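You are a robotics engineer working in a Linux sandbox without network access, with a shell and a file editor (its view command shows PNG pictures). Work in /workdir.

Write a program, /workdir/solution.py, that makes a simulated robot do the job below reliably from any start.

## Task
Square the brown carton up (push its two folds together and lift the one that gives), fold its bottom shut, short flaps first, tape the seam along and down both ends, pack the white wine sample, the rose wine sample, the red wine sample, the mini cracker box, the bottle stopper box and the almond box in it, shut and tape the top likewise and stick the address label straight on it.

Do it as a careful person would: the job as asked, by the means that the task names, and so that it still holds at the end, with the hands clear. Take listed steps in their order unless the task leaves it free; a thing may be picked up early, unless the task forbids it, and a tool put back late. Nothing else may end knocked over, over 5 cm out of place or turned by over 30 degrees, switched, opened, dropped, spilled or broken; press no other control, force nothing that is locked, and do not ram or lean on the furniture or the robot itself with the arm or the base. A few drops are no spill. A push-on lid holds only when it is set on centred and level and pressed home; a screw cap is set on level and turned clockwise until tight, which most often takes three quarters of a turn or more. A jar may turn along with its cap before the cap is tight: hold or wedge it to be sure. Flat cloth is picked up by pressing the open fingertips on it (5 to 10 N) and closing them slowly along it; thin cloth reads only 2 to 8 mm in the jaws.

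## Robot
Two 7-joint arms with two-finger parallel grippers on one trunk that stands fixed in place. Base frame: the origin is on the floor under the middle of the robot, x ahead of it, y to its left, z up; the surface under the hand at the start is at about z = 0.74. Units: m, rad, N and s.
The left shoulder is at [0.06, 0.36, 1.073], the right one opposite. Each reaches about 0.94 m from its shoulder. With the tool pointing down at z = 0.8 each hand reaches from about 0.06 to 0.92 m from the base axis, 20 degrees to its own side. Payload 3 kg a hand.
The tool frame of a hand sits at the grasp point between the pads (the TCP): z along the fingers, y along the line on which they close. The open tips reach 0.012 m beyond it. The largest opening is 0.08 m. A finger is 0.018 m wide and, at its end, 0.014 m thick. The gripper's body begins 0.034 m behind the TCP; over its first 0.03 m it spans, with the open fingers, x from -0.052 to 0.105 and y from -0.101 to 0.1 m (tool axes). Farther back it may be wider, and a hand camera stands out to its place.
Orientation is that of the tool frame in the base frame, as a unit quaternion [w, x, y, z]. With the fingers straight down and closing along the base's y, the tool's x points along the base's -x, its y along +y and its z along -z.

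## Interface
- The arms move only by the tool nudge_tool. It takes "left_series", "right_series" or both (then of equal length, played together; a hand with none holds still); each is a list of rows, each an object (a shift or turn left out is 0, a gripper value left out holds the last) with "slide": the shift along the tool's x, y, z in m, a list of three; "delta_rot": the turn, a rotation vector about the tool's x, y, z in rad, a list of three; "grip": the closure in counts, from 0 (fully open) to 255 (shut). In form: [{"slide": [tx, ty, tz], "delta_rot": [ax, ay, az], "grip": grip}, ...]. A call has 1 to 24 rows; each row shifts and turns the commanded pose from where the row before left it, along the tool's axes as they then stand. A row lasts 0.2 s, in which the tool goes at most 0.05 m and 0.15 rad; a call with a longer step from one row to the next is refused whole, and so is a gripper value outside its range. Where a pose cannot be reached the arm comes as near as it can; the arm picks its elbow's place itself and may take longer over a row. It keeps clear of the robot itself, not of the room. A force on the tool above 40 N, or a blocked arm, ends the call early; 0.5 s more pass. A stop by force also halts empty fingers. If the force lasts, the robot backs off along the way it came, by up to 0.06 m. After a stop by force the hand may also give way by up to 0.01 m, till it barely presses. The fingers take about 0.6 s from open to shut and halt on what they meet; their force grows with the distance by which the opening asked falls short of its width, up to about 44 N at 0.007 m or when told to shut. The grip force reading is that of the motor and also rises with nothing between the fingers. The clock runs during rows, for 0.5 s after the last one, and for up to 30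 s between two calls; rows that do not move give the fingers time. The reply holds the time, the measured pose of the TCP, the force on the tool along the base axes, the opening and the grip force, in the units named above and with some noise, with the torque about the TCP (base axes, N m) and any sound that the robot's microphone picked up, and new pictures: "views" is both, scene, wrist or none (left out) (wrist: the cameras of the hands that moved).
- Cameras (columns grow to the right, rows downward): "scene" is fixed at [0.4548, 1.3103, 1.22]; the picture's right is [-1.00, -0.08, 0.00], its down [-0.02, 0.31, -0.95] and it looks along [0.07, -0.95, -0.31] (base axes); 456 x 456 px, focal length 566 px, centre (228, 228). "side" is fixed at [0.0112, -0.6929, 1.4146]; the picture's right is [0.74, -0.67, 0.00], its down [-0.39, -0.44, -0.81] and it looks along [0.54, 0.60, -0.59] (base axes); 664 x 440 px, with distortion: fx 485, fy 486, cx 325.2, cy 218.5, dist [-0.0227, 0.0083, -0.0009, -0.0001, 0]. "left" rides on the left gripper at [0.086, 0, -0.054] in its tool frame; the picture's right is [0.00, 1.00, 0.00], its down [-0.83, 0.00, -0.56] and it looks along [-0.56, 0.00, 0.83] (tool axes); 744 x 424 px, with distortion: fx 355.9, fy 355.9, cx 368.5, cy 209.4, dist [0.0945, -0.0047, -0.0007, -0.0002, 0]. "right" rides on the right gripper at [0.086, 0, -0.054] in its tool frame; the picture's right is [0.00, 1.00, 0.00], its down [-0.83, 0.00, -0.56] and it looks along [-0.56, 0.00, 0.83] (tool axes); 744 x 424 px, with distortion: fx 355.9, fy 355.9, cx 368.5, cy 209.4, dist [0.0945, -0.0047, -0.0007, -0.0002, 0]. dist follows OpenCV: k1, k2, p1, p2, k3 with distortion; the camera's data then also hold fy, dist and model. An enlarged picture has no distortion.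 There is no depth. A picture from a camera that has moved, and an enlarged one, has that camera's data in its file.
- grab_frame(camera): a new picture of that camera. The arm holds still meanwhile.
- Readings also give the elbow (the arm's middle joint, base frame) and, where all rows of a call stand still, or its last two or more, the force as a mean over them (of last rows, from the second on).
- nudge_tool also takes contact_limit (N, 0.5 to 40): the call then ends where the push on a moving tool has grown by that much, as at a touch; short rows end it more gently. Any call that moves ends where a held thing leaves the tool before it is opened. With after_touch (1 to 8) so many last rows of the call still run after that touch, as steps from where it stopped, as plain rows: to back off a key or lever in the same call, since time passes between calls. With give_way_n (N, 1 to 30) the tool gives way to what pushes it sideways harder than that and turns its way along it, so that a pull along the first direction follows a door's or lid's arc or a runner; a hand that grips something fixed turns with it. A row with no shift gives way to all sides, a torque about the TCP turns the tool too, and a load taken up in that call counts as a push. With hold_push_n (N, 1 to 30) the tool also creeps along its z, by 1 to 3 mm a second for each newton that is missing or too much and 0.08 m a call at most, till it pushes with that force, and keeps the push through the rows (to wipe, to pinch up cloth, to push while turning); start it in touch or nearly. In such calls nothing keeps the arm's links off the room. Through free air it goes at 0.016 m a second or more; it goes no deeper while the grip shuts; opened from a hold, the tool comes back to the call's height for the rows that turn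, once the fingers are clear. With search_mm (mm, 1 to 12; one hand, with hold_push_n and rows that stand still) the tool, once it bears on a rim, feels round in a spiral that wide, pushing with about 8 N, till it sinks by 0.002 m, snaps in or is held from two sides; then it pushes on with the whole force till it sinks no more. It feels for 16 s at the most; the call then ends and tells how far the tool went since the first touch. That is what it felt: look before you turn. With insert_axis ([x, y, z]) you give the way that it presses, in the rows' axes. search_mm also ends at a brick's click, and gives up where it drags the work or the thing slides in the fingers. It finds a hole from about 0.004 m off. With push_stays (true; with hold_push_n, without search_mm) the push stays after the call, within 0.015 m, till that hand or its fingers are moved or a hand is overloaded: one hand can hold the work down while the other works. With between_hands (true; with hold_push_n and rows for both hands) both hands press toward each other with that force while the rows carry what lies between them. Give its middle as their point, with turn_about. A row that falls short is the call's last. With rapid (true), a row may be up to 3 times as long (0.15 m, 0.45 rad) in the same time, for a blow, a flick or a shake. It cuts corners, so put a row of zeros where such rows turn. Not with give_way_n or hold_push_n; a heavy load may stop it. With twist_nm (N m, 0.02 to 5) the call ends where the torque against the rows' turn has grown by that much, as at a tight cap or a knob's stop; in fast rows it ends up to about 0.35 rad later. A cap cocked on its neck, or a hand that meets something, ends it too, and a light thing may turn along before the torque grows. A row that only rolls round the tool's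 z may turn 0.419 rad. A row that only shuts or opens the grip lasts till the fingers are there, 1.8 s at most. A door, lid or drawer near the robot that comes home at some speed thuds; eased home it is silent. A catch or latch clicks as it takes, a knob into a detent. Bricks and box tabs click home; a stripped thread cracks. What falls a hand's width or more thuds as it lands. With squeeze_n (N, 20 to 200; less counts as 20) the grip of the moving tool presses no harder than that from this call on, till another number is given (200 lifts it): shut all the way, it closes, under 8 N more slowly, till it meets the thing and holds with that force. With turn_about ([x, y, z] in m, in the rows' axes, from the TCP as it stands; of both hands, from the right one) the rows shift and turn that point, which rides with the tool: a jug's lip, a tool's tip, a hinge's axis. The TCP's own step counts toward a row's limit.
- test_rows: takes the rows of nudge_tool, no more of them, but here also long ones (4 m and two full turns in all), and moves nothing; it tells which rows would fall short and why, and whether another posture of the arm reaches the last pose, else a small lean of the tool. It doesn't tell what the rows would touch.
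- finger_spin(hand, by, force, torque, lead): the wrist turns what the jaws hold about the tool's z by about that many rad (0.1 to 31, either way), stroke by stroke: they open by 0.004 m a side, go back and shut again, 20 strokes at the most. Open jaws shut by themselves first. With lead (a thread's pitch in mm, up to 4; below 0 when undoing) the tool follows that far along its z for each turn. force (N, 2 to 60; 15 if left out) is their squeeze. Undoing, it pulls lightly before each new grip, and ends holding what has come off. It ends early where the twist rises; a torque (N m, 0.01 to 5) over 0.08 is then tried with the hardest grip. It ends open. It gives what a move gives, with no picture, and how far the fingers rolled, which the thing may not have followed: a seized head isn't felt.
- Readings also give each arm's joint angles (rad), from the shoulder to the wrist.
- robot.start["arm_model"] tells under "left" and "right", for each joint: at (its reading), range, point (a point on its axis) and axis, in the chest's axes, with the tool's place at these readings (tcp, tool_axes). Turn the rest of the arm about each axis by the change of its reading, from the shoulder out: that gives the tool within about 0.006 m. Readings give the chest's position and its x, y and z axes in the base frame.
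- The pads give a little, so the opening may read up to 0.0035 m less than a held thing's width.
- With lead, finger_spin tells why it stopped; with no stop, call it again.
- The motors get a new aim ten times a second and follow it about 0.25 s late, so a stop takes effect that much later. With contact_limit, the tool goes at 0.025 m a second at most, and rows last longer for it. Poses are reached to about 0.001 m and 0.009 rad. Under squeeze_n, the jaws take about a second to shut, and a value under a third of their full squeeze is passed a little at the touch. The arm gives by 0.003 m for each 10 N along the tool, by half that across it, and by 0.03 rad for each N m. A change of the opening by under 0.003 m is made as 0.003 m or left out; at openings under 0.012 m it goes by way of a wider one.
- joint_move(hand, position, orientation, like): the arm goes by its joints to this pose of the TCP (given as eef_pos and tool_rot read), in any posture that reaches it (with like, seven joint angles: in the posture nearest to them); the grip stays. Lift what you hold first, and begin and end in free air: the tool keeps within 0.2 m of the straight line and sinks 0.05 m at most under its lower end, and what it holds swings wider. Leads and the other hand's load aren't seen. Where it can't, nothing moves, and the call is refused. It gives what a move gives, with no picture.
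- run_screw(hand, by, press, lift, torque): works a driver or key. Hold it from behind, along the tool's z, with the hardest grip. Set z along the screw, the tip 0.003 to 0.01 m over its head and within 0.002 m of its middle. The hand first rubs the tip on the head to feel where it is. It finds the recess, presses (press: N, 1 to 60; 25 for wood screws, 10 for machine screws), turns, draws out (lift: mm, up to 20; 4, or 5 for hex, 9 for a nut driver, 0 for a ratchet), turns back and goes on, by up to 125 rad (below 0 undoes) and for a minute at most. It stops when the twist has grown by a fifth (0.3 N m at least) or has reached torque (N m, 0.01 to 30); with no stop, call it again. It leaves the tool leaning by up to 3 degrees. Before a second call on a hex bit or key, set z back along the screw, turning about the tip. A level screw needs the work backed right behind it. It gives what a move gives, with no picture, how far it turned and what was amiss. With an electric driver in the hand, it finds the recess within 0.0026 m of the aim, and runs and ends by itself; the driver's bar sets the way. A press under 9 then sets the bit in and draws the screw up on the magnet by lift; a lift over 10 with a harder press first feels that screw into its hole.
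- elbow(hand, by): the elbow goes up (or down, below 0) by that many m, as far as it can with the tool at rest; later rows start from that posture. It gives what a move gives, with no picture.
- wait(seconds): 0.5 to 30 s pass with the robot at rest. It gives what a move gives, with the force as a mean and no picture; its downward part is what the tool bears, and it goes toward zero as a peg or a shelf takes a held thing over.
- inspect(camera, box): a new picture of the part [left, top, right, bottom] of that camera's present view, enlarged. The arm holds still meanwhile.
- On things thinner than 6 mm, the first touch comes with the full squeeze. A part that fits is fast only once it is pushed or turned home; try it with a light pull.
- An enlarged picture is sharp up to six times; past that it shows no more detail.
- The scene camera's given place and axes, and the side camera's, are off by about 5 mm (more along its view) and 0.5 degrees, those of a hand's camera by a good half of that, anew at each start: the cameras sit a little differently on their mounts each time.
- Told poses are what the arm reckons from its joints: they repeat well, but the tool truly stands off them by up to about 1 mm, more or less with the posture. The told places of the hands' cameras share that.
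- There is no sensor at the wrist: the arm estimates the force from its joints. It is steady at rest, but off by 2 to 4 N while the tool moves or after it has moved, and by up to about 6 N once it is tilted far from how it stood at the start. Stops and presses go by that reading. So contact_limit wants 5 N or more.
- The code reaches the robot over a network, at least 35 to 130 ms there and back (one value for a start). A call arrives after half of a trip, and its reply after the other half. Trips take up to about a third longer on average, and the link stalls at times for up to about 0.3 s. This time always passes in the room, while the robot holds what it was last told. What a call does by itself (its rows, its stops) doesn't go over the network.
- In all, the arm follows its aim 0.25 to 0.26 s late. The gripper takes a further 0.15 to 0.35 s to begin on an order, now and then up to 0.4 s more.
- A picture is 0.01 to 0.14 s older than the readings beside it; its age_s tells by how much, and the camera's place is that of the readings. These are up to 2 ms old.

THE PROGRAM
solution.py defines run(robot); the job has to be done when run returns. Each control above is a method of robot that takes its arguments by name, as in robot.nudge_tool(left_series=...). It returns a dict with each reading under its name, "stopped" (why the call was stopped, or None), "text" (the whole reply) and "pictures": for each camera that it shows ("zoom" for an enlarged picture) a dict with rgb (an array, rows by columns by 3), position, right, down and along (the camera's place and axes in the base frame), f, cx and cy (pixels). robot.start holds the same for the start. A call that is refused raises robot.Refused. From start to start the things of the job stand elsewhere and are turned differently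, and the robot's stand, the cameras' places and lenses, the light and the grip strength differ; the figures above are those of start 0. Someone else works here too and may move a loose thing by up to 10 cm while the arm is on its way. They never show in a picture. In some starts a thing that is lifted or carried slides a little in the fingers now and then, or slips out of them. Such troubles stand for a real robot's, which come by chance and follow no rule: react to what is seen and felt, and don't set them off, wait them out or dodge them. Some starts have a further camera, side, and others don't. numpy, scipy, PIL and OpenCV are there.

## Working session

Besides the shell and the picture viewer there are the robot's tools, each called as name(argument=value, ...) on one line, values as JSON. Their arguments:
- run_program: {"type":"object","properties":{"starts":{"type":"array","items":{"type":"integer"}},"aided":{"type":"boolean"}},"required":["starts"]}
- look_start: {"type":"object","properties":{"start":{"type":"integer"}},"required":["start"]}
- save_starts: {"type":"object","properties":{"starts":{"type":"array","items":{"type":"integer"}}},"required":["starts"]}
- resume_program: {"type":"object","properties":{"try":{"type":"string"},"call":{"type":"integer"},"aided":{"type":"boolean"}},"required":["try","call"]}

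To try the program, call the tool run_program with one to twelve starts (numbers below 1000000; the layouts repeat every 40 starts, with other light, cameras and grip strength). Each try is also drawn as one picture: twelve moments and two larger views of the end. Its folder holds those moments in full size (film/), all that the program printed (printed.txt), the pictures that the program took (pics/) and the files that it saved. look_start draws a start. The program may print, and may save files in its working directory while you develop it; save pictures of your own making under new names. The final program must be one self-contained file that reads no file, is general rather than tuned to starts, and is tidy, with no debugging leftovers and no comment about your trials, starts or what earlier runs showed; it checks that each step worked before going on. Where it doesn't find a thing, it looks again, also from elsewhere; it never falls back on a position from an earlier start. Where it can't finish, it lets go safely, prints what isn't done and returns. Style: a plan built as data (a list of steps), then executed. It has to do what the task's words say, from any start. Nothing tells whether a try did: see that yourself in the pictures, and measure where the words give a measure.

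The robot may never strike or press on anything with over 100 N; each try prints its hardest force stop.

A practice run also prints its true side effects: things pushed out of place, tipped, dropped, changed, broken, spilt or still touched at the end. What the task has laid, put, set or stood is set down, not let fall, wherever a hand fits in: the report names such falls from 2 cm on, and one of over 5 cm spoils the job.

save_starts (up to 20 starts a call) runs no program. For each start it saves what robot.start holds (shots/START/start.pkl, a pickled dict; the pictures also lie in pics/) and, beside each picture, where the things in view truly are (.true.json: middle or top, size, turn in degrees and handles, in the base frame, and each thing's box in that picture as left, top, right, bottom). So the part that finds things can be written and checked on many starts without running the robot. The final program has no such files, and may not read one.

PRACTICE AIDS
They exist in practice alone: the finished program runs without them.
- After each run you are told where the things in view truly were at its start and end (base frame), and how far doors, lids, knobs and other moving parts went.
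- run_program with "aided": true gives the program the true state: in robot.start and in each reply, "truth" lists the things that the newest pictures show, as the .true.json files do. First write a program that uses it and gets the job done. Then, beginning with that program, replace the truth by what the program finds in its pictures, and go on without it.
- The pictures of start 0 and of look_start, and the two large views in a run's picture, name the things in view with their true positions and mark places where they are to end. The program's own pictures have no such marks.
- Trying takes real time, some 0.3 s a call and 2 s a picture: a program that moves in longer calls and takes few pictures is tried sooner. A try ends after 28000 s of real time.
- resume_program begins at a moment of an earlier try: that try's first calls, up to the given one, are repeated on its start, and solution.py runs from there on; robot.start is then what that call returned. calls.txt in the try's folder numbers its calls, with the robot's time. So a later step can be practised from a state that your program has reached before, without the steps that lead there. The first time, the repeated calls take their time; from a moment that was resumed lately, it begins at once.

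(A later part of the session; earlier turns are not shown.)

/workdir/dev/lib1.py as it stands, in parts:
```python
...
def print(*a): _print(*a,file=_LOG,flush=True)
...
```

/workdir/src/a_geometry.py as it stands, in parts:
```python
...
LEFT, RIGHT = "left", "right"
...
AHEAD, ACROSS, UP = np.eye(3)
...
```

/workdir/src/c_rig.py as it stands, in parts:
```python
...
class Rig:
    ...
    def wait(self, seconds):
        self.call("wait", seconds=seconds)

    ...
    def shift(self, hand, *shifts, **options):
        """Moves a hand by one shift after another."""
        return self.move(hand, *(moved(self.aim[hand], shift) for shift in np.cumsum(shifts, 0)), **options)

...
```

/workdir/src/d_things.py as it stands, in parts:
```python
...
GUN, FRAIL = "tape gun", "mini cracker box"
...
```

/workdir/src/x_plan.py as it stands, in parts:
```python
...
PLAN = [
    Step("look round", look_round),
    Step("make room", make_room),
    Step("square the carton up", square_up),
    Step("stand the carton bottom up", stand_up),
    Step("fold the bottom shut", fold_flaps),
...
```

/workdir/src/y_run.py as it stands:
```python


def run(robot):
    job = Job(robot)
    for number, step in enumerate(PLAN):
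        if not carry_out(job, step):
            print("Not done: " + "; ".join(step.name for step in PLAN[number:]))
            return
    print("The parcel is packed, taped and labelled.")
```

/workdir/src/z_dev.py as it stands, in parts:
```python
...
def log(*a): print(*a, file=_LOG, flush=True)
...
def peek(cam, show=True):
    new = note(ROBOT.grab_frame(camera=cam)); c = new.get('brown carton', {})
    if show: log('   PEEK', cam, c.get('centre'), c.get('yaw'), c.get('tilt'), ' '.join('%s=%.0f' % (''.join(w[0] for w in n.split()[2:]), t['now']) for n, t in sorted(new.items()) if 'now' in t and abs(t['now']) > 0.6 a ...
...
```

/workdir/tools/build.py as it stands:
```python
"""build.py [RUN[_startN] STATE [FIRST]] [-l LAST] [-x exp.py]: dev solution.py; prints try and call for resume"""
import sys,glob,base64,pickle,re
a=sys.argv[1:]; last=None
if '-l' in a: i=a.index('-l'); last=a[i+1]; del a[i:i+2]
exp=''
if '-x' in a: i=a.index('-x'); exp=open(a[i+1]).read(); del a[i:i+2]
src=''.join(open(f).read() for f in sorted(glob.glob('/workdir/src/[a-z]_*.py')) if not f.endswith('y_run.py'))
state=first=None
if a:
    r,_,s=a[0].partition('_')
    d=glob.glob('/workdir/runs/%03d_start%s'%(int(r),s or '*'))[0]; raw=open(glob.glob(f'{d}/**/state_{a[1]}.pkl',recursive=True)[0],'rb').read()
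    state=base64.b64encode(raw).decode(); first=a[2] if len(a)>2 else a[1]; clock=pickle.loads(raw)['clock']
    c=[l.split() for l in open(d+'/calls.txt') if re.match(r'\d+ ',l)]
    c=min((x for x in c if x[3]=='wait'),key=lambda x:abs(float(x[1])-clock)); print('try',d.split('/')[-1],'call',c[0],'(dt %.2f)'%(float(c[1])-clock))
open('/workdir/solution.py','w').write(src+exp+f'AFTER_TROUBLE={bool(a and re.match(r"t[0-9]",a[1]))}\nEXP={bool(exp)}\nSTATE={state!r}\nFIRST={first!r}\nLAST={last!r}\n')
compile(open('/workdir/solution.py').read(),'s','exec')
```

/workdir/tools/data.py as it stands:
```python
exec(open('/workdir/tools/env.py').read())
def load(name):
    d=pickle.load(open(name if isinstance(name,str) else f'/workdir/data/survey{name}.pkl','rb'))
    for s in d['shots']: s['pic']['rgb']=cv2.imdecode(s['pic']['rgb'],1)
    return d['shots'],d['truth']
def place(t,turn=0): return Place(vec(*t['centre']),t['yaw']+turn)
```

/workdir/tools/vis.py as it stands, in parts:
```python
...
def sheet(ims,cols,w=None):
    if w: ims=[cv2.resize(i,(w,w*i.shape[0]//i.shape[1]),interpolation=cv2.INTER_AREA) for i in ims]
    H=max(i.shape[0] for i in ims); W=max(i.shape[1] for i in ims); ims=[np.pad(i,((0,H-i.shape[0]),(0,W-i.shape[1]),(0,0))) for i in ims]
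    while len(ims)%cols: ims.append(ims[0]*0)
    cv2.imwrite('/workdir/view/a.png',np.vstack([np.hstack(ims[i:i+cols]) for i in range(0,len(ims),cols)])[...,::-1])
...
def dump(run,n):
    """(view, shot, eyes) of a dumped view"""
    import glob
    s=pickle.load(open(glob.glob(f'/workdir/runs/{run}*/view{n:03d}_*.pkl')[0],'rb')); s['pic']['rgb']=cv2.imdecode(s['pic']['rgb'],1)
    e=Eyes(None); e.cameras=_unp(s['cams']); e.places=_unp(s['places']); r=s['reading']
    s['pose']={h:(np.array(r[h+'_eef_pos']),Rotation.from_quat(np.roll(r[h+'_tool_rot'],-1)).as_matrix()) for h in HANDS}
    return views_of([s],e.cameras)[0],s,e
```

View /workdir/view/a.png

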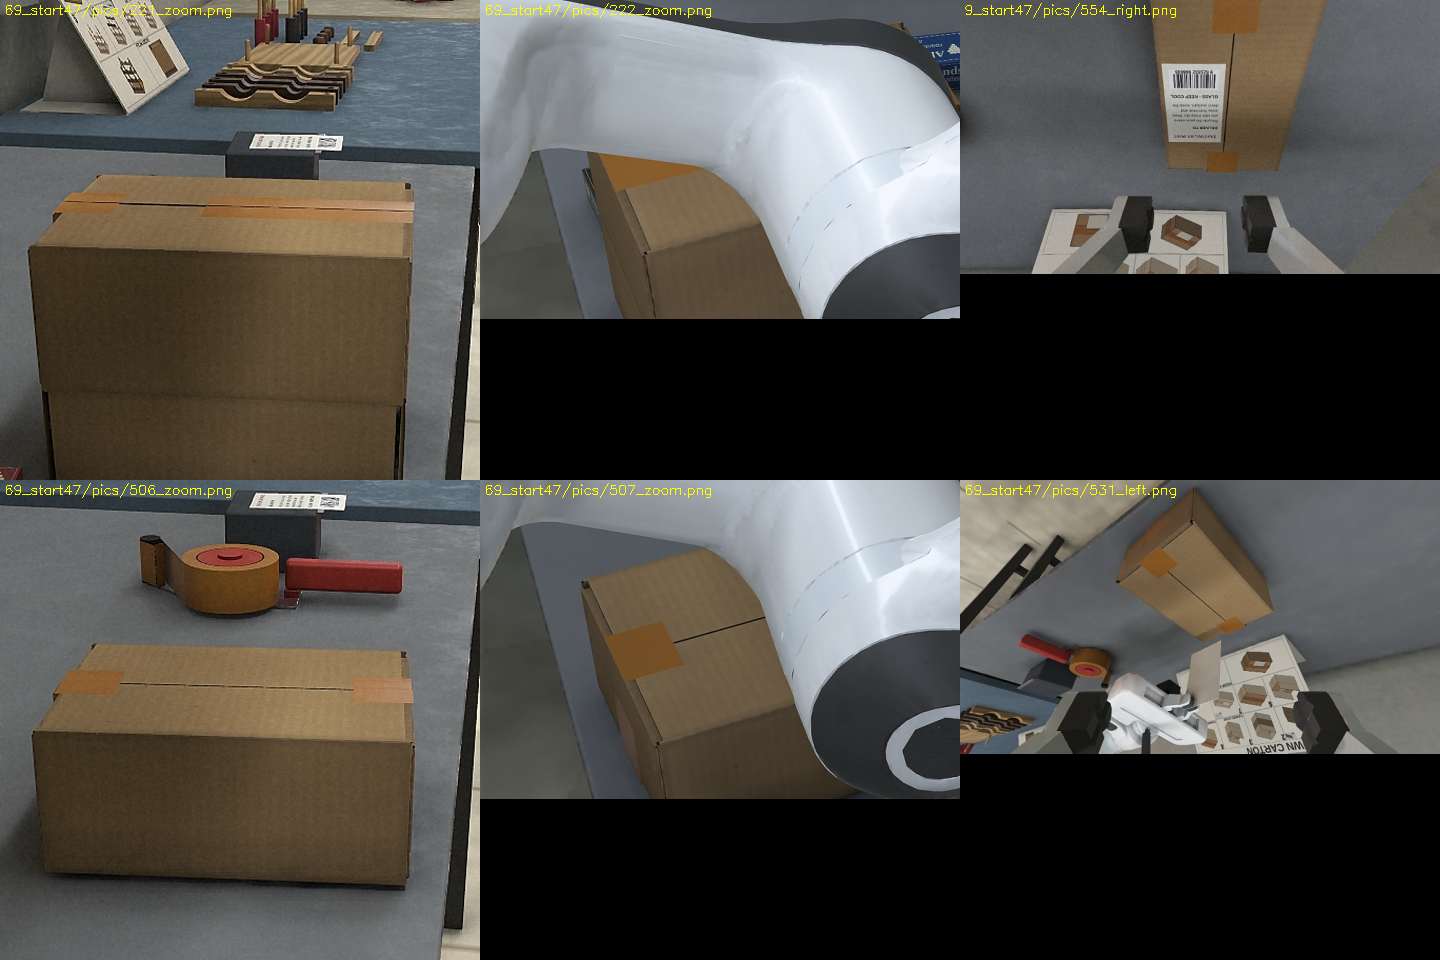

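```bash
cd /workdir && sed -n '/== tape /,/== flip/p' runs/068_start47/log.txt | grep -v ' jm ' | grep -v '^.[0-9.]* l ' | cut -c1-130; echo; sed -n '/== tape2/,/== peel/p' runs/069_start47/log.txt | grep -v ' jm ' | grep -v '^.[0-9.]* l ' | cut -c1-130; grep handle runs/069_start26/log.txt
```

```text
== tape2 808 23:23
    tape gun right -1 0 0 0 0.014
.813.9 r [ 0.537 -0.154  1.121] e [0 0 0] 0.00 F [-1  1  0] w0.050  
.819.0 r [ 0.534 -0.423  0.938] e [ 0 -1  0] 0.00 F [-1  1  1] w0.050  
.820.3 r [ 0.534 -0.422  0.833] e [0 0 0] 0.00 F [-2  1  1] w0.050  
.   find tape gun 0.60 1.00 238 [ 0.5678 -0.405  -2.7559]
.   find tape gun 0.48 0.41 239 [  0.5904  -0.363  304.7703]
    CMP tape gun [ 0.568 -0.405] -3 err [1 0] 0.2 
.823.6 r [ 0.531 -0.422  0.812] e [ 0  0 -1] 0.00 F [-2  2  0] w0.050  
.825.8 r [ 0.532 -0.421  0.783] e [1 0 0] 0.00 F [0 0 1] w0.050  
.827.6 r [ 0.532 -0.421  0.783] e [1 0 0] 0.00 F [-1  0  3] w0.022  
    handle [-0.5 -0.8 -0.3 -0.4 -0.3] 50 0.98 [ 2. -1.  0.]
.830.4 r [ 0.531 -0.422  0.857] e [ 0 -1  1] 0.01 F [-1  0 -5] w0.022  
.835.0 r [ 0.528 -0.49   0.976] e [0 0 0] 0.01 F [ 0  0 -4] w0.022  
.840.2 r [0.724 0.103 0.97 ] e [-1  1  0] 0.00 F [ 0  0 -3] w0.022  
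    handle [-4.3 -0.3  1.4  0.5 -0. ] 54 1.00 [ 1. -1.  0.]
 855.3 r [0.727 0.101 1.023] e [-1  0  0] 0.00 F [-1  1 -4] w0.022   heard: rip, snap, rip, rip
.859.7 r [0.661 0.1   1.036] e [0 0 0] 0.01 F [ 0  1 -2] w0.022  
    handle [-5.3 -0.2  1.4  0.6 -0.1] 52 1.00 [ 1. -1.  0.]
 872.8 r [0.298 0.096 1.001] e [ 0 -1  0] 0.01 F [ 0  0 -4] w0.022   heard: snap, rip
    handle [-5.7  0.2  1.6  0.7 -0.2] 38 1.00 [ 1. -0.  0.]
.878.4 r [0.272 0.095 0.93 ] e [ 1 -1  1] 0.01 F [-1  0 -3] w0.022  
.879.6 r [0.272 0.095 0.919] e [ 1 -1  2] 0.00 F [ 1  0 -2] w0.022  
 882.0 r [0.317 0.095 0.953] e [ 0 -2  2] 0.02 F [-4  0 -4] w0.022   heard: snap
.883.8 r [0.282 0.095 0.948] e [ 0 -2  1] 0.01 F [-1  1 -4] w0.022  
.888.3 r [0.297 0.095 1.078] e [ 1 -1  1] 0.01 F [-1  0 -3] w0.022  
    handle [-7.   0.   1.  -0.6  0.1] 52 1.00 [-3. -1. -0.]
.895.8 r [ 0.522 -0.477  0.955] e [-2  0 -2] 0.01 F [-1 -2 -3] w0.022  
.899.6 r [ 0.527 -0.421  0.857] e [ 0  1 -1] 0.01 F [-2  0 -4] w0.022  
.901.4 r [ 0.527 -0.421  0.803] e [0 0 0] 0.00 F [-1  0 -2] w0.022  
 904.5 r [ 0.527 -0.422  0.784] e [0 0 3] 0.00 F [ 0  0 -2] w0.022  row 12 (right hand): the force on the tool changed by as mu
.905.7 r [ 0.527 -0.422  0.784] e [0 0 0] 0.00 F [0 0 0] w0.050  
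.907.7 r [ 0.527 -0.421  1.06 ] e [0 1 0] 0.00 F [-2  1 -1] w0.050  
    carton [ 0.5345  0.1104  2.2378 -0.1074 90.     85.8636 90.     86.5319] 326 0.89 [0. 0.]
    CMP box [0.534 0.11 ] 2 err [0 1] 1.7 l90 r90 f90 b90 w90 z0.845
== peel 910 23:26
    handle [10.9 -0.3 -0.3 -0.9 -0.1] 44 0.97 [ 1. -1.  0.]
    handle [-8.5 -0.2  3.1  1.8  0.3] 50 1.00 [ 1.  0. -1.]
    handle [-8.6 -0.3  3.3  2.   0.1] 52 1.00 [ 1. -1.  0.]
    handle [ 9.7 -0.3 -0.2 -0.9  0. ] 44 0.95 [-0. -2.  0.]
    handle [-7.  -0.2  2.3  0.8 -0. ] 52 1.00 [-1. -0. -0.]
    handle [-6.6  0.   2.1  0.6 -0.1] 50 1.00 [-0.  0. -0.]
    handle [11.   0.1 -0.4 -0.6 -0.1] 46 0.99 [ 0. -1. -0.]
    handle [-10.   -0.5   3.1   1.9   0.2] 50 1.00 [1. 0. 0.]
    handle [-7.7 -0.3  2.2  1.4 -0.1] 50 1.00 [ 0. -1. -0.]
    handle [10.8 -0.4 -0.3 -1.2  0.1] 44 0.99 [ 0. -1. -1.]
    handle [-7.6 -0.3  2.3  0.9  0.1] 50 1.00 [ 1. -0. -1.]
    handle [-4.6  0.   1.  -0.1 -0.2] 50 0.99 [ 1.  0. -1.]
```

```bash
cd /workdir && ls runs/069_start26/view*tape* | head -8; ls runs/069_start47/view*tape* | head -12; ls runs/068_start47/view* | head -14; ls runs/069_start68/view*tape* | head -12
```

```text
runs/069_start26/view026_tape_r.pkl
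runs/069_start26/view027_tape_r.pkl
runs/069_start26/view028_tape_r.pkl
runs/069_start26/view029_tape_r.pkl
runs/069_start26/view030_tape_r.pkl
runs/069_start26/view031_tape_r.pkl
runs/069_start26/view032_tape_r.pkl
runs/069_start26/view033_tape_r.pkl
runs/069_start47/view026_tape_r.pkl
runs/069_start47/view027_tape_r.pkl
runs/069_start47/view028_tape_r.pkl
runs/069_start47/view029_tape_r.pkl
runs/069_start47/view030_tape_r.pkl
runs/069_start47/view031_tape_r.pkl
runs/069_start47/view032_tape_r.pkl
runs/069_start47/view033_tape_l.pkl
runs/069_start47/view034_tape_r.pkl
runs/069_start47/view072_tape2_r.pkl
runs/069_start47/view073_tape2_r.pkl
runs/069_start47/view074_tape2_r.pkl
runs/068_start47/view001_tape_r.pkl
runs/068_start47/view002_tape_r.pkl
runs/068_start47/view003_tape_l.pkl
runs/068_start47/view004_tape_r.pkl
runs/068_start47/view005_tape_l.pkl
runs/068_start47/view006_tape_r.pkl
runs/068_start47/view007_tape_r.pkl
runs/068_start47/view008_tape_l.pkl
runs/068_start47/view009_tape_r.pkl
runs/068_start47/view010_flip_l.pkl
runs/068_start47/view011_flip_r.pkl
runs/068_start47/view012_pack0_l.pkl
runs/068_start47/view013_pack0_l.pkl
runs/068_start47/view014_pack0_r.pkl
runs/069_start68/view050_tape_r.pkl
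runs/069_start68/view051_tape_r.pkl
runs/069_start68/view052_tape_r.pkl
runs/069_start68/view053_tape_r.pkl
runs/069_start68/view054_tape_r.pkl
runs/069_start68/view055_tape_r.pkl
runs/069_start68/view056_tape_r.pkl
runs/069_start68/view057_tape_r.pkl
runs/069_start68/view058_tape_r.pkl
runs/069_start68/view059_tape_l.pkl
runs/069_start68/view060_tape_r.pkl
runs/069_start68/view061_tape_l.pkl
```

```bash
cd /workdir && grep -c . runs/068_start47/log.txt; grep 'heard' runs/068_start47/log.txt | cut -c1-140; grep heard runs/069_start47/log.txt | grep ' r ' | cut -c1-140; cat > /tmp/h1.py <<'E'
exec(open('/workdir/tools/vis.py').read())
ims=[]
for r,n in (('069_start26',28),('069_start26',29),('069_start47',28),('069_start47',29),('069_start47',31),('069_start68',53)):
    v,s,e=dump(r,n); ims.append(np.ascontiguousarray(v.picture['rgb'][:,220:520]))
sheet(ims,6,240)
E
python3 /tmp/h1.py
```

```text
129
 320.7 l [0.516 0.104 0.941] e [1 0 6] 0.01 F [ 1  0 11] w0.079   heard: rip, rip, rip
 320.7 r [0.707 0.085 1.112] e [-1  0  2] 0.01 F [1 0 2] w0.022   heard: rip, rip, rip
 323.7 l [0.516 0.104 0.941] e [1 0 6] 0.01 F [ 1 -1 11] w0.079   heard: rip
 323.7 r [0.661 0.086 1.118] e [-1  0  3] 0.01 F [0 0 4] w0.022   heard: rip
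 336.6 l [0.516 0.167 0.944] e [0 0 5] 0.00 F [-1 -2 13] w0.080   heard: rip, rip, rip, rip
 336.6 r [0.301 0.096 1.081] e [-1  0  0] 0.00 F [-2  1  1] w0.022   heard: rip, rip, rip, rip
 342.0 l [0.517 0.167 0.944] e [0 0 5] 0.00 F [ 0 -2 13] w0.080   heard: rip, rip
 342.0 r [0.275 0.097 1.009] e [-2  0 -1] 0.01 F [-4  0 -3] w0.022   heard: rip, rip
 345.6 l [0.517 0.167 0.944] e [1 0 4] 0.01 F [ 2 -2 12] w0.080   heard: snap
 345.6 r [0.319 0.096 1.032] e [-2  0  1] 0.01 F [-7  1 -2] w0.022   heard: snap
 494.6 l [0.794 0.254 1.055] e [ 1 -1 -5] 0.01 F [-1  0  0] w0.020  row 12 (left hand): the held thing left the tool; the comma heard: thud
 327.5 r [0.728 0.084 1.106] e [0 0 1] 0.01 F [ 0  0 -4] w0.022   heard: rip, rip
 345.4 r [0.297 0.09  1.087] e [ 1 -1  3] 0.03 F [ 1  1 -4] w0.022   heard: snap, rip, rip, rip
 354.6 r [0.316 0.092 1.041] e [0 0 5] 0.01 F [-3  0 -2] w0.022   heard: snap
 855.3 r [0.727 0.101 1.023] e [-1  0  0] 0.00 F [-1  1 -4] w0.022   heard: rip, snap, rip, rip
 872.8 r [0.298 0.096 1.001] e [ 0 -1  0] 0.01 F [ 0  0 -4] w0.022   heard: snap, rip
 882.0 r [0.317 0.095 0.953] e [ 0 -2  2] 0.02 F [-4  0 -4] w0.022   heard: snap
```

View /workdir/view/a.png

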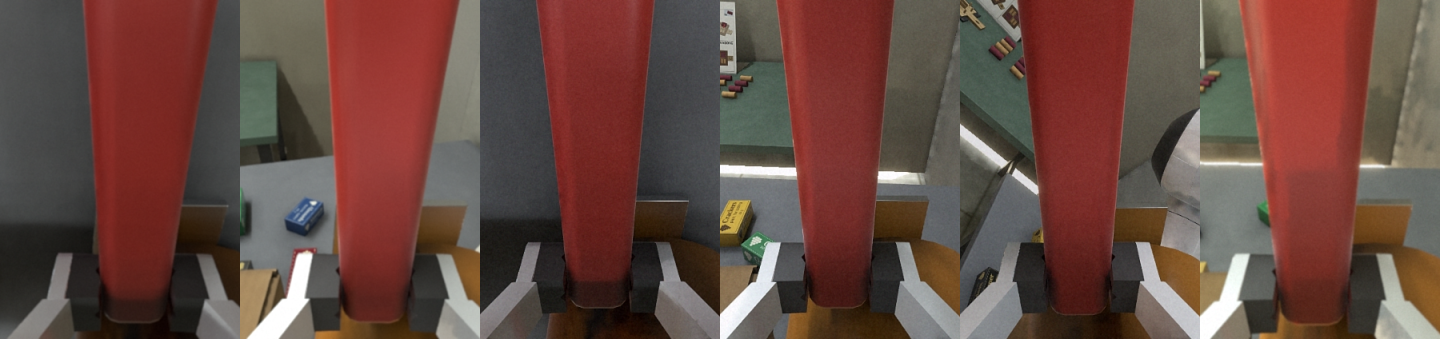

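```bash
cd /workdir
sed -n '/mini cracker box left/,$p' runs/069_start15/log.txt | grep -v ' jm \|find' | head -24 | cut -c1-130; grep -n '"grip": 12[0-9]' runs/069_start15/calls.txt | head -3 | cut -c1-300; echo; sed -n '/== square/,$p' runs/069_start3/log.txt | grep -v find | head -48 | tail -34| cut -c1-150; grep best runs/069_start3/log.txt
```

```text
    mini cracker box left -1 0 0 0 0.011
.93.1 l [0.775 0.256 1.06 ] e [0 0 1] 0.00 F [ 0 -1  1] w0.064  
.96.6 l [0.595 0.316 0.933] e [0 0 0] 0.01 F [ 2 -1  2] w0.064  
.98.0 l [0.596 0.315 0.82 ] e [ 0 -1 -1] 0.00 F [1 2 2] w0.064  
    CMP mini cracker box [0.596 0.315] 84 err [ 1 -1] 0.4 
.100.8 l [0.596 0.315 0.802] e [0 0 1] 0.00 F [0 0 1] w0.064  
.103.0 l [0.596 0.315 0.771] e [0 0 0] 0.00 F [1 1 2] w0.064  
 105.1 l [0.595 0.315 0.771] e [-1  0  0] 0.00 F [1 1 2] w0.041   heard: crack
.106.3 l [0.595 0.315 0.771] e [-1  0  0] 0.00 F [1 1 2] w0.064  
    mini cracker box left -1 0 0 0 0.011
.109.1 l [0.597 0.316 1.06 ] e [1 1 0] 0.00 F [ 2 -1  1] w0.064  
.110.7 l [0.597 0.316 1.06 ] e [0 0 0] 0.00 F [ 2 -1  1] w0.064  
.112.8 l [0.597 0.315 0.933] e [1 0 0] 0.00 F [ 2 -2  1] w0.064  
.114.2 l [0.596 0.315 0.821] e [0 0 0] 0.01 F [1 2 2] w0.064  
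    CMP mini cracker box [0.595 0.315] 85 err [ 0 -1] 0.8 
.117.0 l [0.594 0.315 0.801] e [-1  0  0] 0.00 F [2 0 0] w0.064  
.119.2 l [0.596 0.315 0.771] e [0 0 0] 0.00 F [ 2 -2  2] w0.064  
.120.5 l [0.596 0.315 0.771] e [0 0 0] 0.00 F [ 2 -1  2] w0.041  
.121.7 l [0.596 0.315 0.771] e [0 0 0] 0.00 F [ 3 -2  2] w0.064  
    mini cracker box left -1 0 0 0 0.011
.123.8 l [0.595 0.316 1.06 ] e [-1  1  0] 0.00 F [ 1  0 -1] w0.064  
.124.6 l [0.595 0.316 1.06 ] e [0 0 0] 0.00 F [ 2 -1 -1] w0.064  
.126.7 l [0.595 0.315 0.934] e [0 0 1] 0.00 F [ 1 -2  2] w0.064  
.128.2 l [0.595 0.315 0.82 ] e [ 0  0 -1] 0.01 F [2 0 2] w0.064  

.86.1 l [0.565 0.235 1.039] e [ 0  0 -1] 0.00 F [0 0 0] w0.000  
.86.1 r [0.554 0.005 1.038] e [-1  0 -2] 0.00 F [ 0  2 -2] w0.000  
 88.2 l [0.582 0.381 1.119] jm [ 0.06 -0.09 -0.18  2.05  0.26  1.22 -1.78] 
 90.4 r [ 0.582 -0.156  1.12 ] jm [ 0.24 -0.04  0.06  2.01  0.28  1.1  -1.4 ] 
    CMP carton [0.561 0.12 ] -89 err [ 1 -1] 0.6 
.93.2 l [0.582 0.382 1.12 ] e [-1  1  1] 0.00 F [-1 -1  1] w0.048  
.93.2 r [ 0.582 -0.157  1.12 ] e [-1 -1  0] 0.00 F [-2  2  0] w0.048  
 94.7 r [ 0.564 -0.104  1.034] jm [ 0.05  0.12  0.46  2.02 -0.15  1.05 -1.  ] 
 95.9 l [0.558 0.339 1.033] jm [ 0.1  -0.1  -0.1   2.29  0.16  0.95 -1.64] 
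.97.8 l [0.56  0.34  0.782] e [ 1  0 -1] 0.00 F [ 1 -1  2] w0.048  
.97.8 r [ 0.563 -0.104  0.784] e [-1 -1  0] 0.00 F [ 0  1 -2] w0.048  
.100.0 l [0.559 0.339 0.754] e [0 0 1] 0.00 F [1 0 2] w0.048  
.100.0 r [ 0.563 -0.103  0.754] e [0 0 0] 0.00 F [-2  0 -1] w0.048  
 103.0 r [ 0.563 -0.087  0.754] e [  0 -29   1] 0.00 F [-2  0 -1] w0.048  row 12 (right hand): the force on the tool changed by as mu
 104.6 l [0.56  0.345 0.755] e [1 3 0] 0.00 F [0 7 0] w0.048  
 104.6 r [ 0.564 -0.083  0.759] e [ 1 -4 -2] 0.01 F [-1 -7 -1] w0.048  
 105.6 l [0.56  0.347 0.755] e [0 5 0] 0.01 F [-1 11  0] w0.048  
 105.6 r [ 0.564 -0.081  0.759] e [ 1 -5 -2] 0.01 F [ -1 -11  -2] w0.048  
 106.6 l [0.56  0.348 0.755] e [0 6 0] 0.01 F [-2 13  1] w0.048  
 106.6 r [ 0.564 -0.08   0.758] e [ 2 -7 -2] 0.01 F [  0 -14  -2] w0.048  
 107.5 l [0.56  0.35  0.755] e [1 8 0] 0.01 F [-1 16  0] w0.048  
 107.5 r [ 0.565 -0.078  0.759] e [ 2 -8 -2] 0.01 F [  0 -18  -2] w0.048  
 110.0 l [0.56  0.349 0.754] e [0 7 0] 0.01 F [ 0 16  0] w0.048  
 110.0 r [ 0.567 -0.059  0.835] e [ 2 -6  1] 0.01 F [ -2 -15   4] w0.048  
.115.9 l [0.559 0.34  0.777] e [ 0  0 -1] 0.01 F [-1  2 -1] w0.048  
 115.9 r [0.563 0.088 0.914] e [1 2 3] 0.01 F [ 3 -2  7] w0.048  
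.118.6 l [0.557 0.448 1.047] e [-1 -1 -1] 0.01 F [ 1 -1  1] w0.048  
 120.6 r [0.562 0.109 0.89 ] e [-1 -8 19] 0.00 F [2 1 1] w0.048  
TROUBLE the right hand fell short by 0.021 m and 0.00 rad @square_up:1174 move:307 follow:284
 122.5 l [0.557 0.452 1.057] e [  1  -6 -19] 0.00 F [ 0 -1  2] w0.048  
 122.5 r [0.56  0.109 0.891] e [ -1 -21 -20] 0.00 F [ 2  0 -1] w0.048  
.123.5 l [0.557 0.452 1.09 ] e [0 0 0] 0.00 F [0 1 0] w0.048  
 124.7 r [0.559 0.108 0.946] e [  -2  -22 -144] 0.00 F [ 1 -1 -2] w0.048  
 127.5 l [0.42 0.46 1.14] jm [-0.71 -0.63  0.36  2.45  0.22  1.3  -0.48] 
    best (array([0.53, 0.12]), np.float64(5.0)) 0.01
    best (array([0.56, 0.12]), np.float64(-90.0)) 0.37
```

```bash
cd /workdir && grep 'find tape' runs/069_start68/log.txt | tail -7; cat > /tmp/h1.py <<'E'
exec(open('/workdir/tools/vis.py').read())
ims=[]
for n in (57,60,62,64):
    v,s,e=dump('069_start68',n); ims.append(v.picture['rgb']); print(s['truth']['red tape gun'])
sheet(ims,2,560)
E
python3 /tmp/h1.py | tail -1
```

```text
.   find tape gun 0.34 0.24 407 [ 1.0236 -0.4797  1.4199]
.   find tape gun -0.03 0.00 414 [  0.636  -0.314 220.   ]
.   find tape gun -0.03 0.00 391 [ 0.64  -0.298 95.   ]
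.   find tape gun 0.27 0.23 241 [  1.0418  -0.4449 361.9215]
.   find tape gun 0.28 0.21 235 [ 1.035  -0.4798  2.6802]
.   find tape gun 0.34 0.16 379 [  1.0245  -0.4624 337.3574]
.   find tape gun 0.34 0.25 408 [ 1.0263 -0.4785  2.0481]
{'name': 'red tape gun', 'centre': [0.995, -0.451, 0.789], 'size': [0.307, 0.125, 0.058], 'yaw': 166.0, 'tilt': 90, 'foot_top_z': [0.676, 0.903], 'handles': [[1.085, -0.474, 0.772]]}
```

View /workdir/view/a.png

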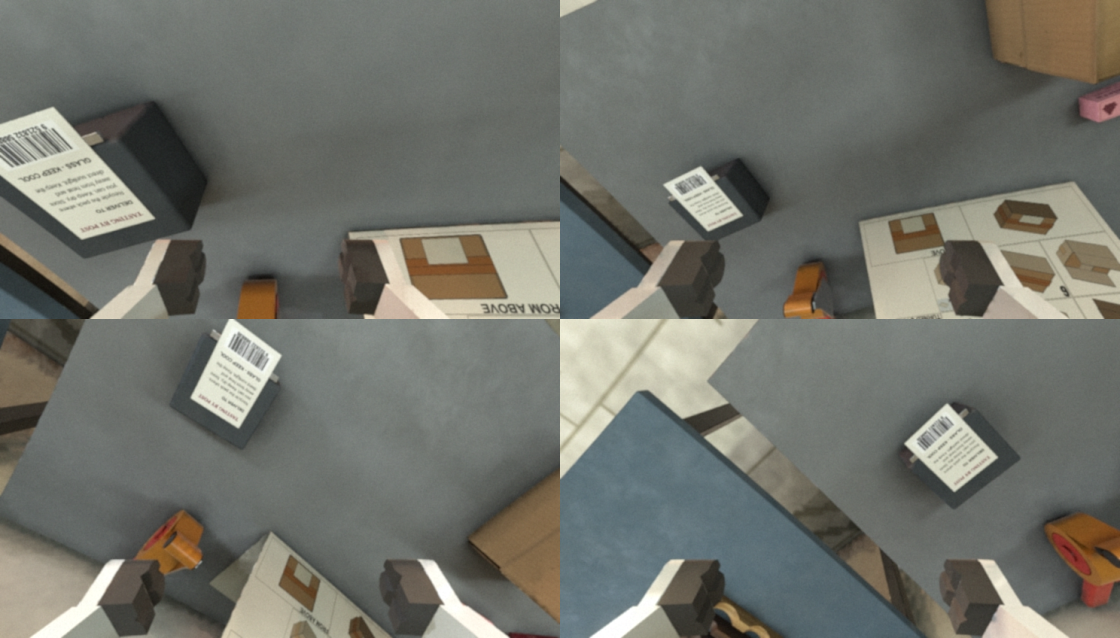

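```bash
cd /workdir
cat dev/x_crack.py; for r in 065 066 067; do echo $r; grep -v '^\.' runs/${r}_start68/log.txt | grep -v ' jm ' | tail -22 | cut -c1-110; done; awk '$2>100 && $2<107' runs/069_start15/calls.txt | cut -c1-200
```

```text
def exp(job):
    rig = job.rig; box = Place(vec(0.54, 0.0, BOTTOM_UP), 0)
    def seen(name, hand):
        TRUTH.pop(name, None)
        for c in (hand, 'scene'):
            if name not in TRUTH: peek(c, False)
        return TRUTH.get(name)
    def show(name, hand, tag):
        t = seen(name, hand); p, R = rig.pose(hand)
        if t: log('S', name[:8], tag, np.round(1000 * R.T @ (vec(*t['centre']) - p)), t['yaw'], t['tilt'], rig.reading[hand + '_gripper_force'])
    def lost(name, hand, t):
        log('S LOST', name, rig.pose(hand)[0], str(t)[:60]); rig.wait(2)
        rig.swing(hand, (vec(0.5, 0.2 * SIDE[hand], 1.2), aimed(-UP, -AHEAD))); t = seen(name, hand); log('S   lies', t and (t['centre'], t['yaw'], t['tilt']))
    rig.rest(LEFT)
    for item in [ITEMS[3]] * 3:
        t = seen(item.name, LEFT)
        if not t or np.linalg.norm(vec(*t['centre'])[:2] - [0.06, 0.36]) > 0.75: continue
        place = Place(vec(*t['centre']), t['yaw']); over = inside_pose(box, 0, 1.0)
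        grasp = max([(at_height(place.middle, TABLE + item.size[2]), aimed(-UP, w * place.along)) for w in (1, -1)], key=lambda g: rig.arms[LEFT].plan([g, over])[1])
        try:
            rig.grip({LEFT: item.size[1] + 0.016}); rig.swing(LEFT, moved(grasp, 0.1 * UP), grasp, over); rig.move(LEFT, grasp, pace=0.02); rig.grip({LEFT: 0}, 20)
            rig.move(LEFT, (at_height(grasp[0], 1.0), grasp[1]), over, inside_pose(box, 0, 0.82), gently=True); show(item.name, LEFT, 'in')
            rig.move(LEFT, moved(grasp, 0.06 * UP), moved(grasp, 0.003 * UP), gently=True); rig.grip({LEFT: item.size[1] + 0.016}); rig.shift(LEFT, 0.25 * UP)
        except Trouble as t: lost(item.name, LEFT, t)
065
 93.0 l [0.556 0.279 0.774] e [0 0 0] 0.00 F [ 0 -2  1] w0.035  row 1 (left hand): the held thing left the too
grip 0.0405 0.0350 14.9
wait 0.0406 0.1
up 0.0406 0.0
    [0.556, 0.278, 0.757] [0.085, 0.042, 0.034] 0 [0.5559 0.279  0.8742]
25s 0.0406 0.1
    [0.556, 0.278, 0.757] [0.085, 0.042, 0.034] 0 [0.5564 0.2785 0.8739]
open 0.0596 0.1
grip 0.0395 0.0412 0.2
wait 0.0412 0.0
up 0.0412 0.0
    [0.556, 0.278, 0.757] [0.085, 0.042, 0.034] 0 [0.5556 0.2789 0.8742]
25s 0.0412 0.1
    [0.556, 0.278, 0.757] [0.085, 0.042, 0.034] 0 [0.5563 0.2784 0.8738]
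open 0.0602 0.1
grip 0.0385 0.0375 0.0
wait 0.0375 0.0
up 0.0375 0.1
    [0.556, 0.278, 0.757] [0.085, 0.042, 0.034] 0 [0.556  0.2787 0.8734]
25s 0.0375 0.1
    [0.556, 0.278, 0.757] [0.085, 0.042, 0.034] 0 [0.5562 0.2785 0.8734]
open 0.0605 0.0
066
200 [[47.9 47.9 47.9 47.9 47.9 47.9 47.9 47.9 47.9 47.9 47.9 47.9 47.9 47.9]
 [40.9 40.9 40.9 40.9 40.9 40.9 40.9 40.9 40.9 40.9 40.9 40.9 40.9 40.9]]
20 [[47.9 47.9 47.9 47.9 47.6 47.6 47.6 47.6 47.6 47.6 47.6 47.6 47.6 47.6]
 [43.1 43.1 43.1 41.7 42.6 42.6 42.6 42.6 42.6 42.6 42.6 42.6 42.6 41.2]]
ramp [42.3 42.3 42.3 42.3 42.3 42.3 42.3 42.3 42.3 42.3]
steps [[59.3 58.7 58.  57.4 56.8 56.2 55.5 54.9 54.3 53.6 53.  52.4 51.8 51.1 50.5 49.9 49.3 48.6 48.  47.4 46
 [60.2 60.2 57.1 57.1 57.1 57.1 57.1 54.3 54.3 54.3 54.3 54.3 51.2 51.2 51.2 51.2 48.2 48.2 48.2 48.2 48.2 45.
 189.0 l [0.54  0.25  0.762] e [0 0 0] 0.00 F [ 2 -1  3] w0.037   heard: crack
grip 0.033 0.012 0.0372 15.2
wait 0.0322 16.6
grip 0.033 0.000 0.0319 16.9
wait 0.0314 16.8
grip 0.000 0.012 0.0319 18.3
wait 0.0319 17.6
067
117 43.3 R 43.1 43.1 0.1 | 43.1 0.0
118 43.0 R 43.1 43.1 0.1 | 43.1 0.0
119 42.7 R 43.1 43.1 0.1 | 43.1 0.0
120 42.4 R 42.0 42.0 0.2 | 42.0 0.4
121 42.0 R 42.0 42.0 0.1 | 42.0 0.1
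122 41.7 R 42.0 42.0 0.0 | 42.0 0.0
123 41.4 R 40.9 41.7 2.8 | 41.7 1.9
124 41.1 R 40.9 41.2 2.8 | 41.2 2.8
125 40.8 R 40.9 41.2 3.2 | 41.2 3.1
126 40.5 R 40.0 41.2 2.9 | 41.2 3.4
127 40.2 R 40.0 41.2 3.6 | 41.2 3.4
128 39.8 R 40.0 40.0 12.6 | 39.5 0.0
129 39.5 R 40.0 39.5 0.0 | 39.5 0.1
130 39.2 R 38.9 39.5 0.0 | 39.5 0.0
131 38.9 R 38.9 38.4 0.2 | 38.4 0.0
132 38.6 R 38.9 38.4 0.1 | 38.4 0.0
133 38.3 R 38.1 38.4 0.1 | 38.4 0.0
58 100.8 s nudge_tool
59 103.0 s nudge_tool
60 105.1 s nudge_tool
61 106.3 s nudge_tool
```

```bash
cd /workdir && cat > dev/x2.py <<'E'

def exp(job):
    rig = job.rig
    def g(*mm, sq=None, hand=LEFT):
        t = rig.reading['clock']
        rig.reading = r = ROBOT.nudge_tool(**{hand + '_series': [{'grip': round(255 * (1 - m / 80))} for m in mm]}, **({'squeeze_n': sq} if sq else {}))
        w = ROBOT.wait(seconds=0.5)
        log('G', hand[0], mm, '%.1f %.1f | %.1f %.1f  dt %.1f' % (1000 * r[hand + '_grip_width'], r[hand + '_gripper_force'], 1000 * w[hand + '_grip_width'], w[hand + '_gripper_force'], r['clock'] - t), 'CRACK' * ('crack' in r['text'] + w['text']))
        rig.reading = w
    g(64, sq=20, hand=RIGHT); g(41, sq=200, hand=RIGHT); g(64, hand=RIGHT); g(41, hand=RIGHT)
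    for m in (42, 41.4, 41, 40.7, 40.4, 40): g(m + 4, hand=RIGHT); g(m, hand=RIGHT)
    g(0, hand=RIGHT)
    g(58, sq=200); g(47); g(43.5)
    for m in (43, 42, 41.4, 41):
        g(m + 4); g(m)
        with suppress(Trouble): rig.shift(LEFT, 0.02 * UP, pace=0.005); rig.wait(5); peek(LEFT, False); log('  z', TRUTH[FRAIL]['centre']); rig.shift(LEFT, -0.02 * UP, pace=0.005)
    for m in (48, 52, 56, 64, 80): g(m); g(41)
E
python3 tools/build.py 69_15 room -x dev/x2.py
```

```text
try 069_start15 call 19 (dt 0.00)
```

resume_program(try="069_start15", call=59, aided=true)

```text
start 15: the program ran to its end; ended at 228 s after 93 calls; force stops 0; side effects: parcel crackers broken; picture: runs/070_start15/film.png
truly, at the start (base frame, m): brown carton middle [0.613, 0.117, 0.742], turned -82.0 degrees; white wine sample middle [0.49, 0.296, 0.758], turned 11.0 degrees; brown carton inside top [0.569, 0.111, 0.828], turned -82.0 degrees; rose wine sample middle [0.807, 0.249, 0.758], turned 35.0 degrees; red wine sample middle [0.683, 0.446, 0.758], turned -13.0 degrees; mini cracker box middle [0.595, 0.316, 0.757], turned -96.0 degrees; bottle stopper box middle [0.794, 0.415, 0.756], turned -1.0 degrees; almond box middle [0.461, 0.364, 0.755], turned -24.0 degrees; address label middle [0.727, -0.417, 0.815], turned -82.0 degrees; brown carton back bottom flap middle [0.545, -0.065, 0.752], turned to 0.0 degrees (shut 90.0, open 0.0); brown carton right bottom flap middle [0.554, -0.099, 0.745], turned to -0.0 degrees (shut 90.0, open 0.0); brown carton back wall middle [0.638, -0.051, 0.752], turned to 178.0 degrees (shut 90.0, open 0.0); brown carton front bottom flap middle [0.52, 0.103, 0.742], turned to 0.0 degrees (shut 90.0, open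 0.0); brown carton right wall middle [0.643, -0.086, 0.745], turned to 2.0 degrees (shut 90.0, open 0.0); brown carton left bottom flap middle [0.519, 0.139, 0.749], turned to 0.0 degrees (shut 90.0, open 0.0); brown carton left wall middle [0.608, 0.152, 0.749], turned to 2.0 degrees (shut 90.0, open 0.0)
truly, at the end (base frame, m): brown carton middle [0.613, 0.117, 0.742], turned -82.0 degrees; white wine sample middle [0.515, 0.451, 0.758], turned 0.0 degrees; brown carton inside top [0.569, 0.111, 0.828], turned -82.0 degrees; rose wine sample middle [0.815, 0.251, 0.758], turned 90.0 degrees; red wine sample middle [0.683, 0.446, 0.758], turned -13.0 degrees; mini cracker box middle [0.595, 0.315, 0.757], turned -96.0 degrees; bottle stopper box middle [0.794, 0.415, 0.756], turned -1.0 degrees; almond box middle [0.461, 0.364, 0.755], turned -24.0 degrees; address label middle [0.727, -0.417, 0.815], turned -82.0 degrees; brown carton left wall middle [0.608, 0.152, 0.749], turned to 2.0 degrees (shut 90.0, open 0.0); brown carton left top flap middle [0.697, 0.165, 0.749], turned to 0.0 degrees (shut 90.0, open 0.0); brown carton left bottom flap middle [0.519, 0.139, 0.749], turned to 0.0 degrees (shut 90.0, open 0.0); brown carton front top flap middle [0.706, 0.131, 0.742], turned to 0.0 degrees (shut 90.0, open 0.0); brown carton front bottom flap middle [0.52, 0.103, 0.742], turned to 0.0 degrees (shut 90.0, open 0.0); brown carton back wall middle [0.638, -0.051, 0.752], turned to 178.0 degrees (shut 90.0, open 0.0); brown carton back top flap middle [0.731, -0.037, 0.752], turned to 0.0 degrees (shut 90.0, open 0.0)
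truly, parts that move: brown carton back bottom flap turns from 90 (shut) to 0 (open) degrees: 0 at the start, 0 to 0 on the way, 0 at the end; brown carton right bottom flap turns from 90 (shut) to 0 (open) degrees: -0 at the start, -0 to -0 on the way, -0 at the end; brown carton back wall turns from 90 (shut) to 0 (open) degrees: 178 at the start, 178 to 178 on the way, 178 at the end; brown carton front bottom flap turns from 90 (shut) to 0 (open) degrees: 0 at the start, 0 to 0 on the way, 0 at the end; brown carton right wall turns from 90 (shut) to 0 (open) degrees: 2 at the start, 2 to 2 on the way, 2 at the end; brown carton left bottom flap turns from 90 (shut) to 0 (open) degrees: 0 at the start, 0 to 0 on the way, 0 at the end; brown carton left wall turns from 90 (shut) to 0 (open) degrees: 2 at the start, 2 to 2 on the way, 2 at the end; brown carton left top flap turns from 90 (shut) to 0 (open) degrees: 0 at the start, 0 to 0 on the way, 0 at the end
```

```bash
cd /workdir && grep -v '^\.' runs/070_start15/log.txt | cut -c1-100
```

```text
G r (64,) 62.9 0.0 | 62.9 0.1  dt 2.1 
G r (41,) 40.8 0.1 | 40.8 0.1  dt 1.3 
G r (64,) 63.8 0.1 | 63.8 0.1  dt 1.2 
G r (41,) 40.8 0.1 | 40.8 0.0  dt 1.3 
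G r (46,) 45.8 0.1 | 45.8 0.0  dt 1.0 
G r (42,) 42.0 0.0 | 42.0 0.0  dt 1.4 
G r (45.4,) 45.8 0.1 | 45.8 0.0  dt 1.3 
G r (41.4,) 42.0 0.0 | 42.0 0.0  dt 1.2 
G r (45,) 44.9 0.0 | 44.9 0.0  dt 1.3 
G r (41,) 40.8 0.1 | 40.8 0.0  dt 1.4 
G r (44.7,) 44.9 0.1 | 44.9 0.1  dt 1.3 
G r (40.7,) 40.8 0.1 | 40.8 0.1  dt 1.1 
G r (44.4,) 44.9 0.1 | 44.9 0.0  dt 1.3 
G r (40.4,) 40.8 0.1 | 40.8 0.0  dt 1.1 
G r (44,) 43.9 0.0 | 43.9 0.0  dt 1.3 
G r (40,) 39.8 0.0 | 39.8 0.1  dt 1.3 
G r (0,) 0.0 20.2 | 0.0 20.4  dt 1.2 
G l (58,) 57.6 0.1 | 57.6 0.0  dt 1.1 
G l (47,) 46.6 0.1 | 46.6 0.0  dt 1.2 
G l (43.5,) 43.7 0.0 | 43.7 0.0  dt 1.4 
G l (47,) 46.6 0.1 | 46.6 0.0  dt 1.4 
G l (43,) 42.7 0.0 | 42.7 0.1  dt 1.3 
  z [0.595, 0.316, 0.757]
G l (46,) 45.6 0.1 | 45.6 0.1  dt 1.4 
G l (42,) 42.0 0.6 | 42.0 1.3  dt 1.3 
  z [0.595, 0.315, 0.777]
G l (45.4,) 45.8 0.1 | 45.8 0.1  dt 1.3 
G l (41.4,) 41.5 2.0 | 41.8 2.1  dt 1.0 
  z [0.596, 0.315, 0.777]
G l (45,) 44.6 0.1 | 44.6 0.0  dt 1.3 
G l (41,) 40.8 5.6 | 40.8 4.9  dt 1.3 
  z [0.595, 0.315, 0.777]
G l (48,) 48.0 0.1 | 48.0 0.1  dt 1.2 
G l (41,) 41.5 2.2 | 41.5 1.7  dt 1.4 
G l (52,) 51.6 0.1 | 51.6 0.1  dt 1.2 
G l (41,) 39.6 21.5 | 40.8 0.0  dt 1.1 CRACK
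G l (56,) 55.9 0.0 | 55.9 0.1  dt 1.2 
G l (41,) 40.8 0.0 | 40.8 0.1  dt 1.3 
G l (64,) 63.8 0.1 | 63.8 0.1  dt 1.2 
G l (41,) 40.8 0.1 | 40.8 0.0  dt 1.2 
G l (80,) 79.9 0.1 | 79.9 0.1  dt 1.2 
G l (41,) 40.8 0.1 | 40.8 0.0  dt 1.2 
```

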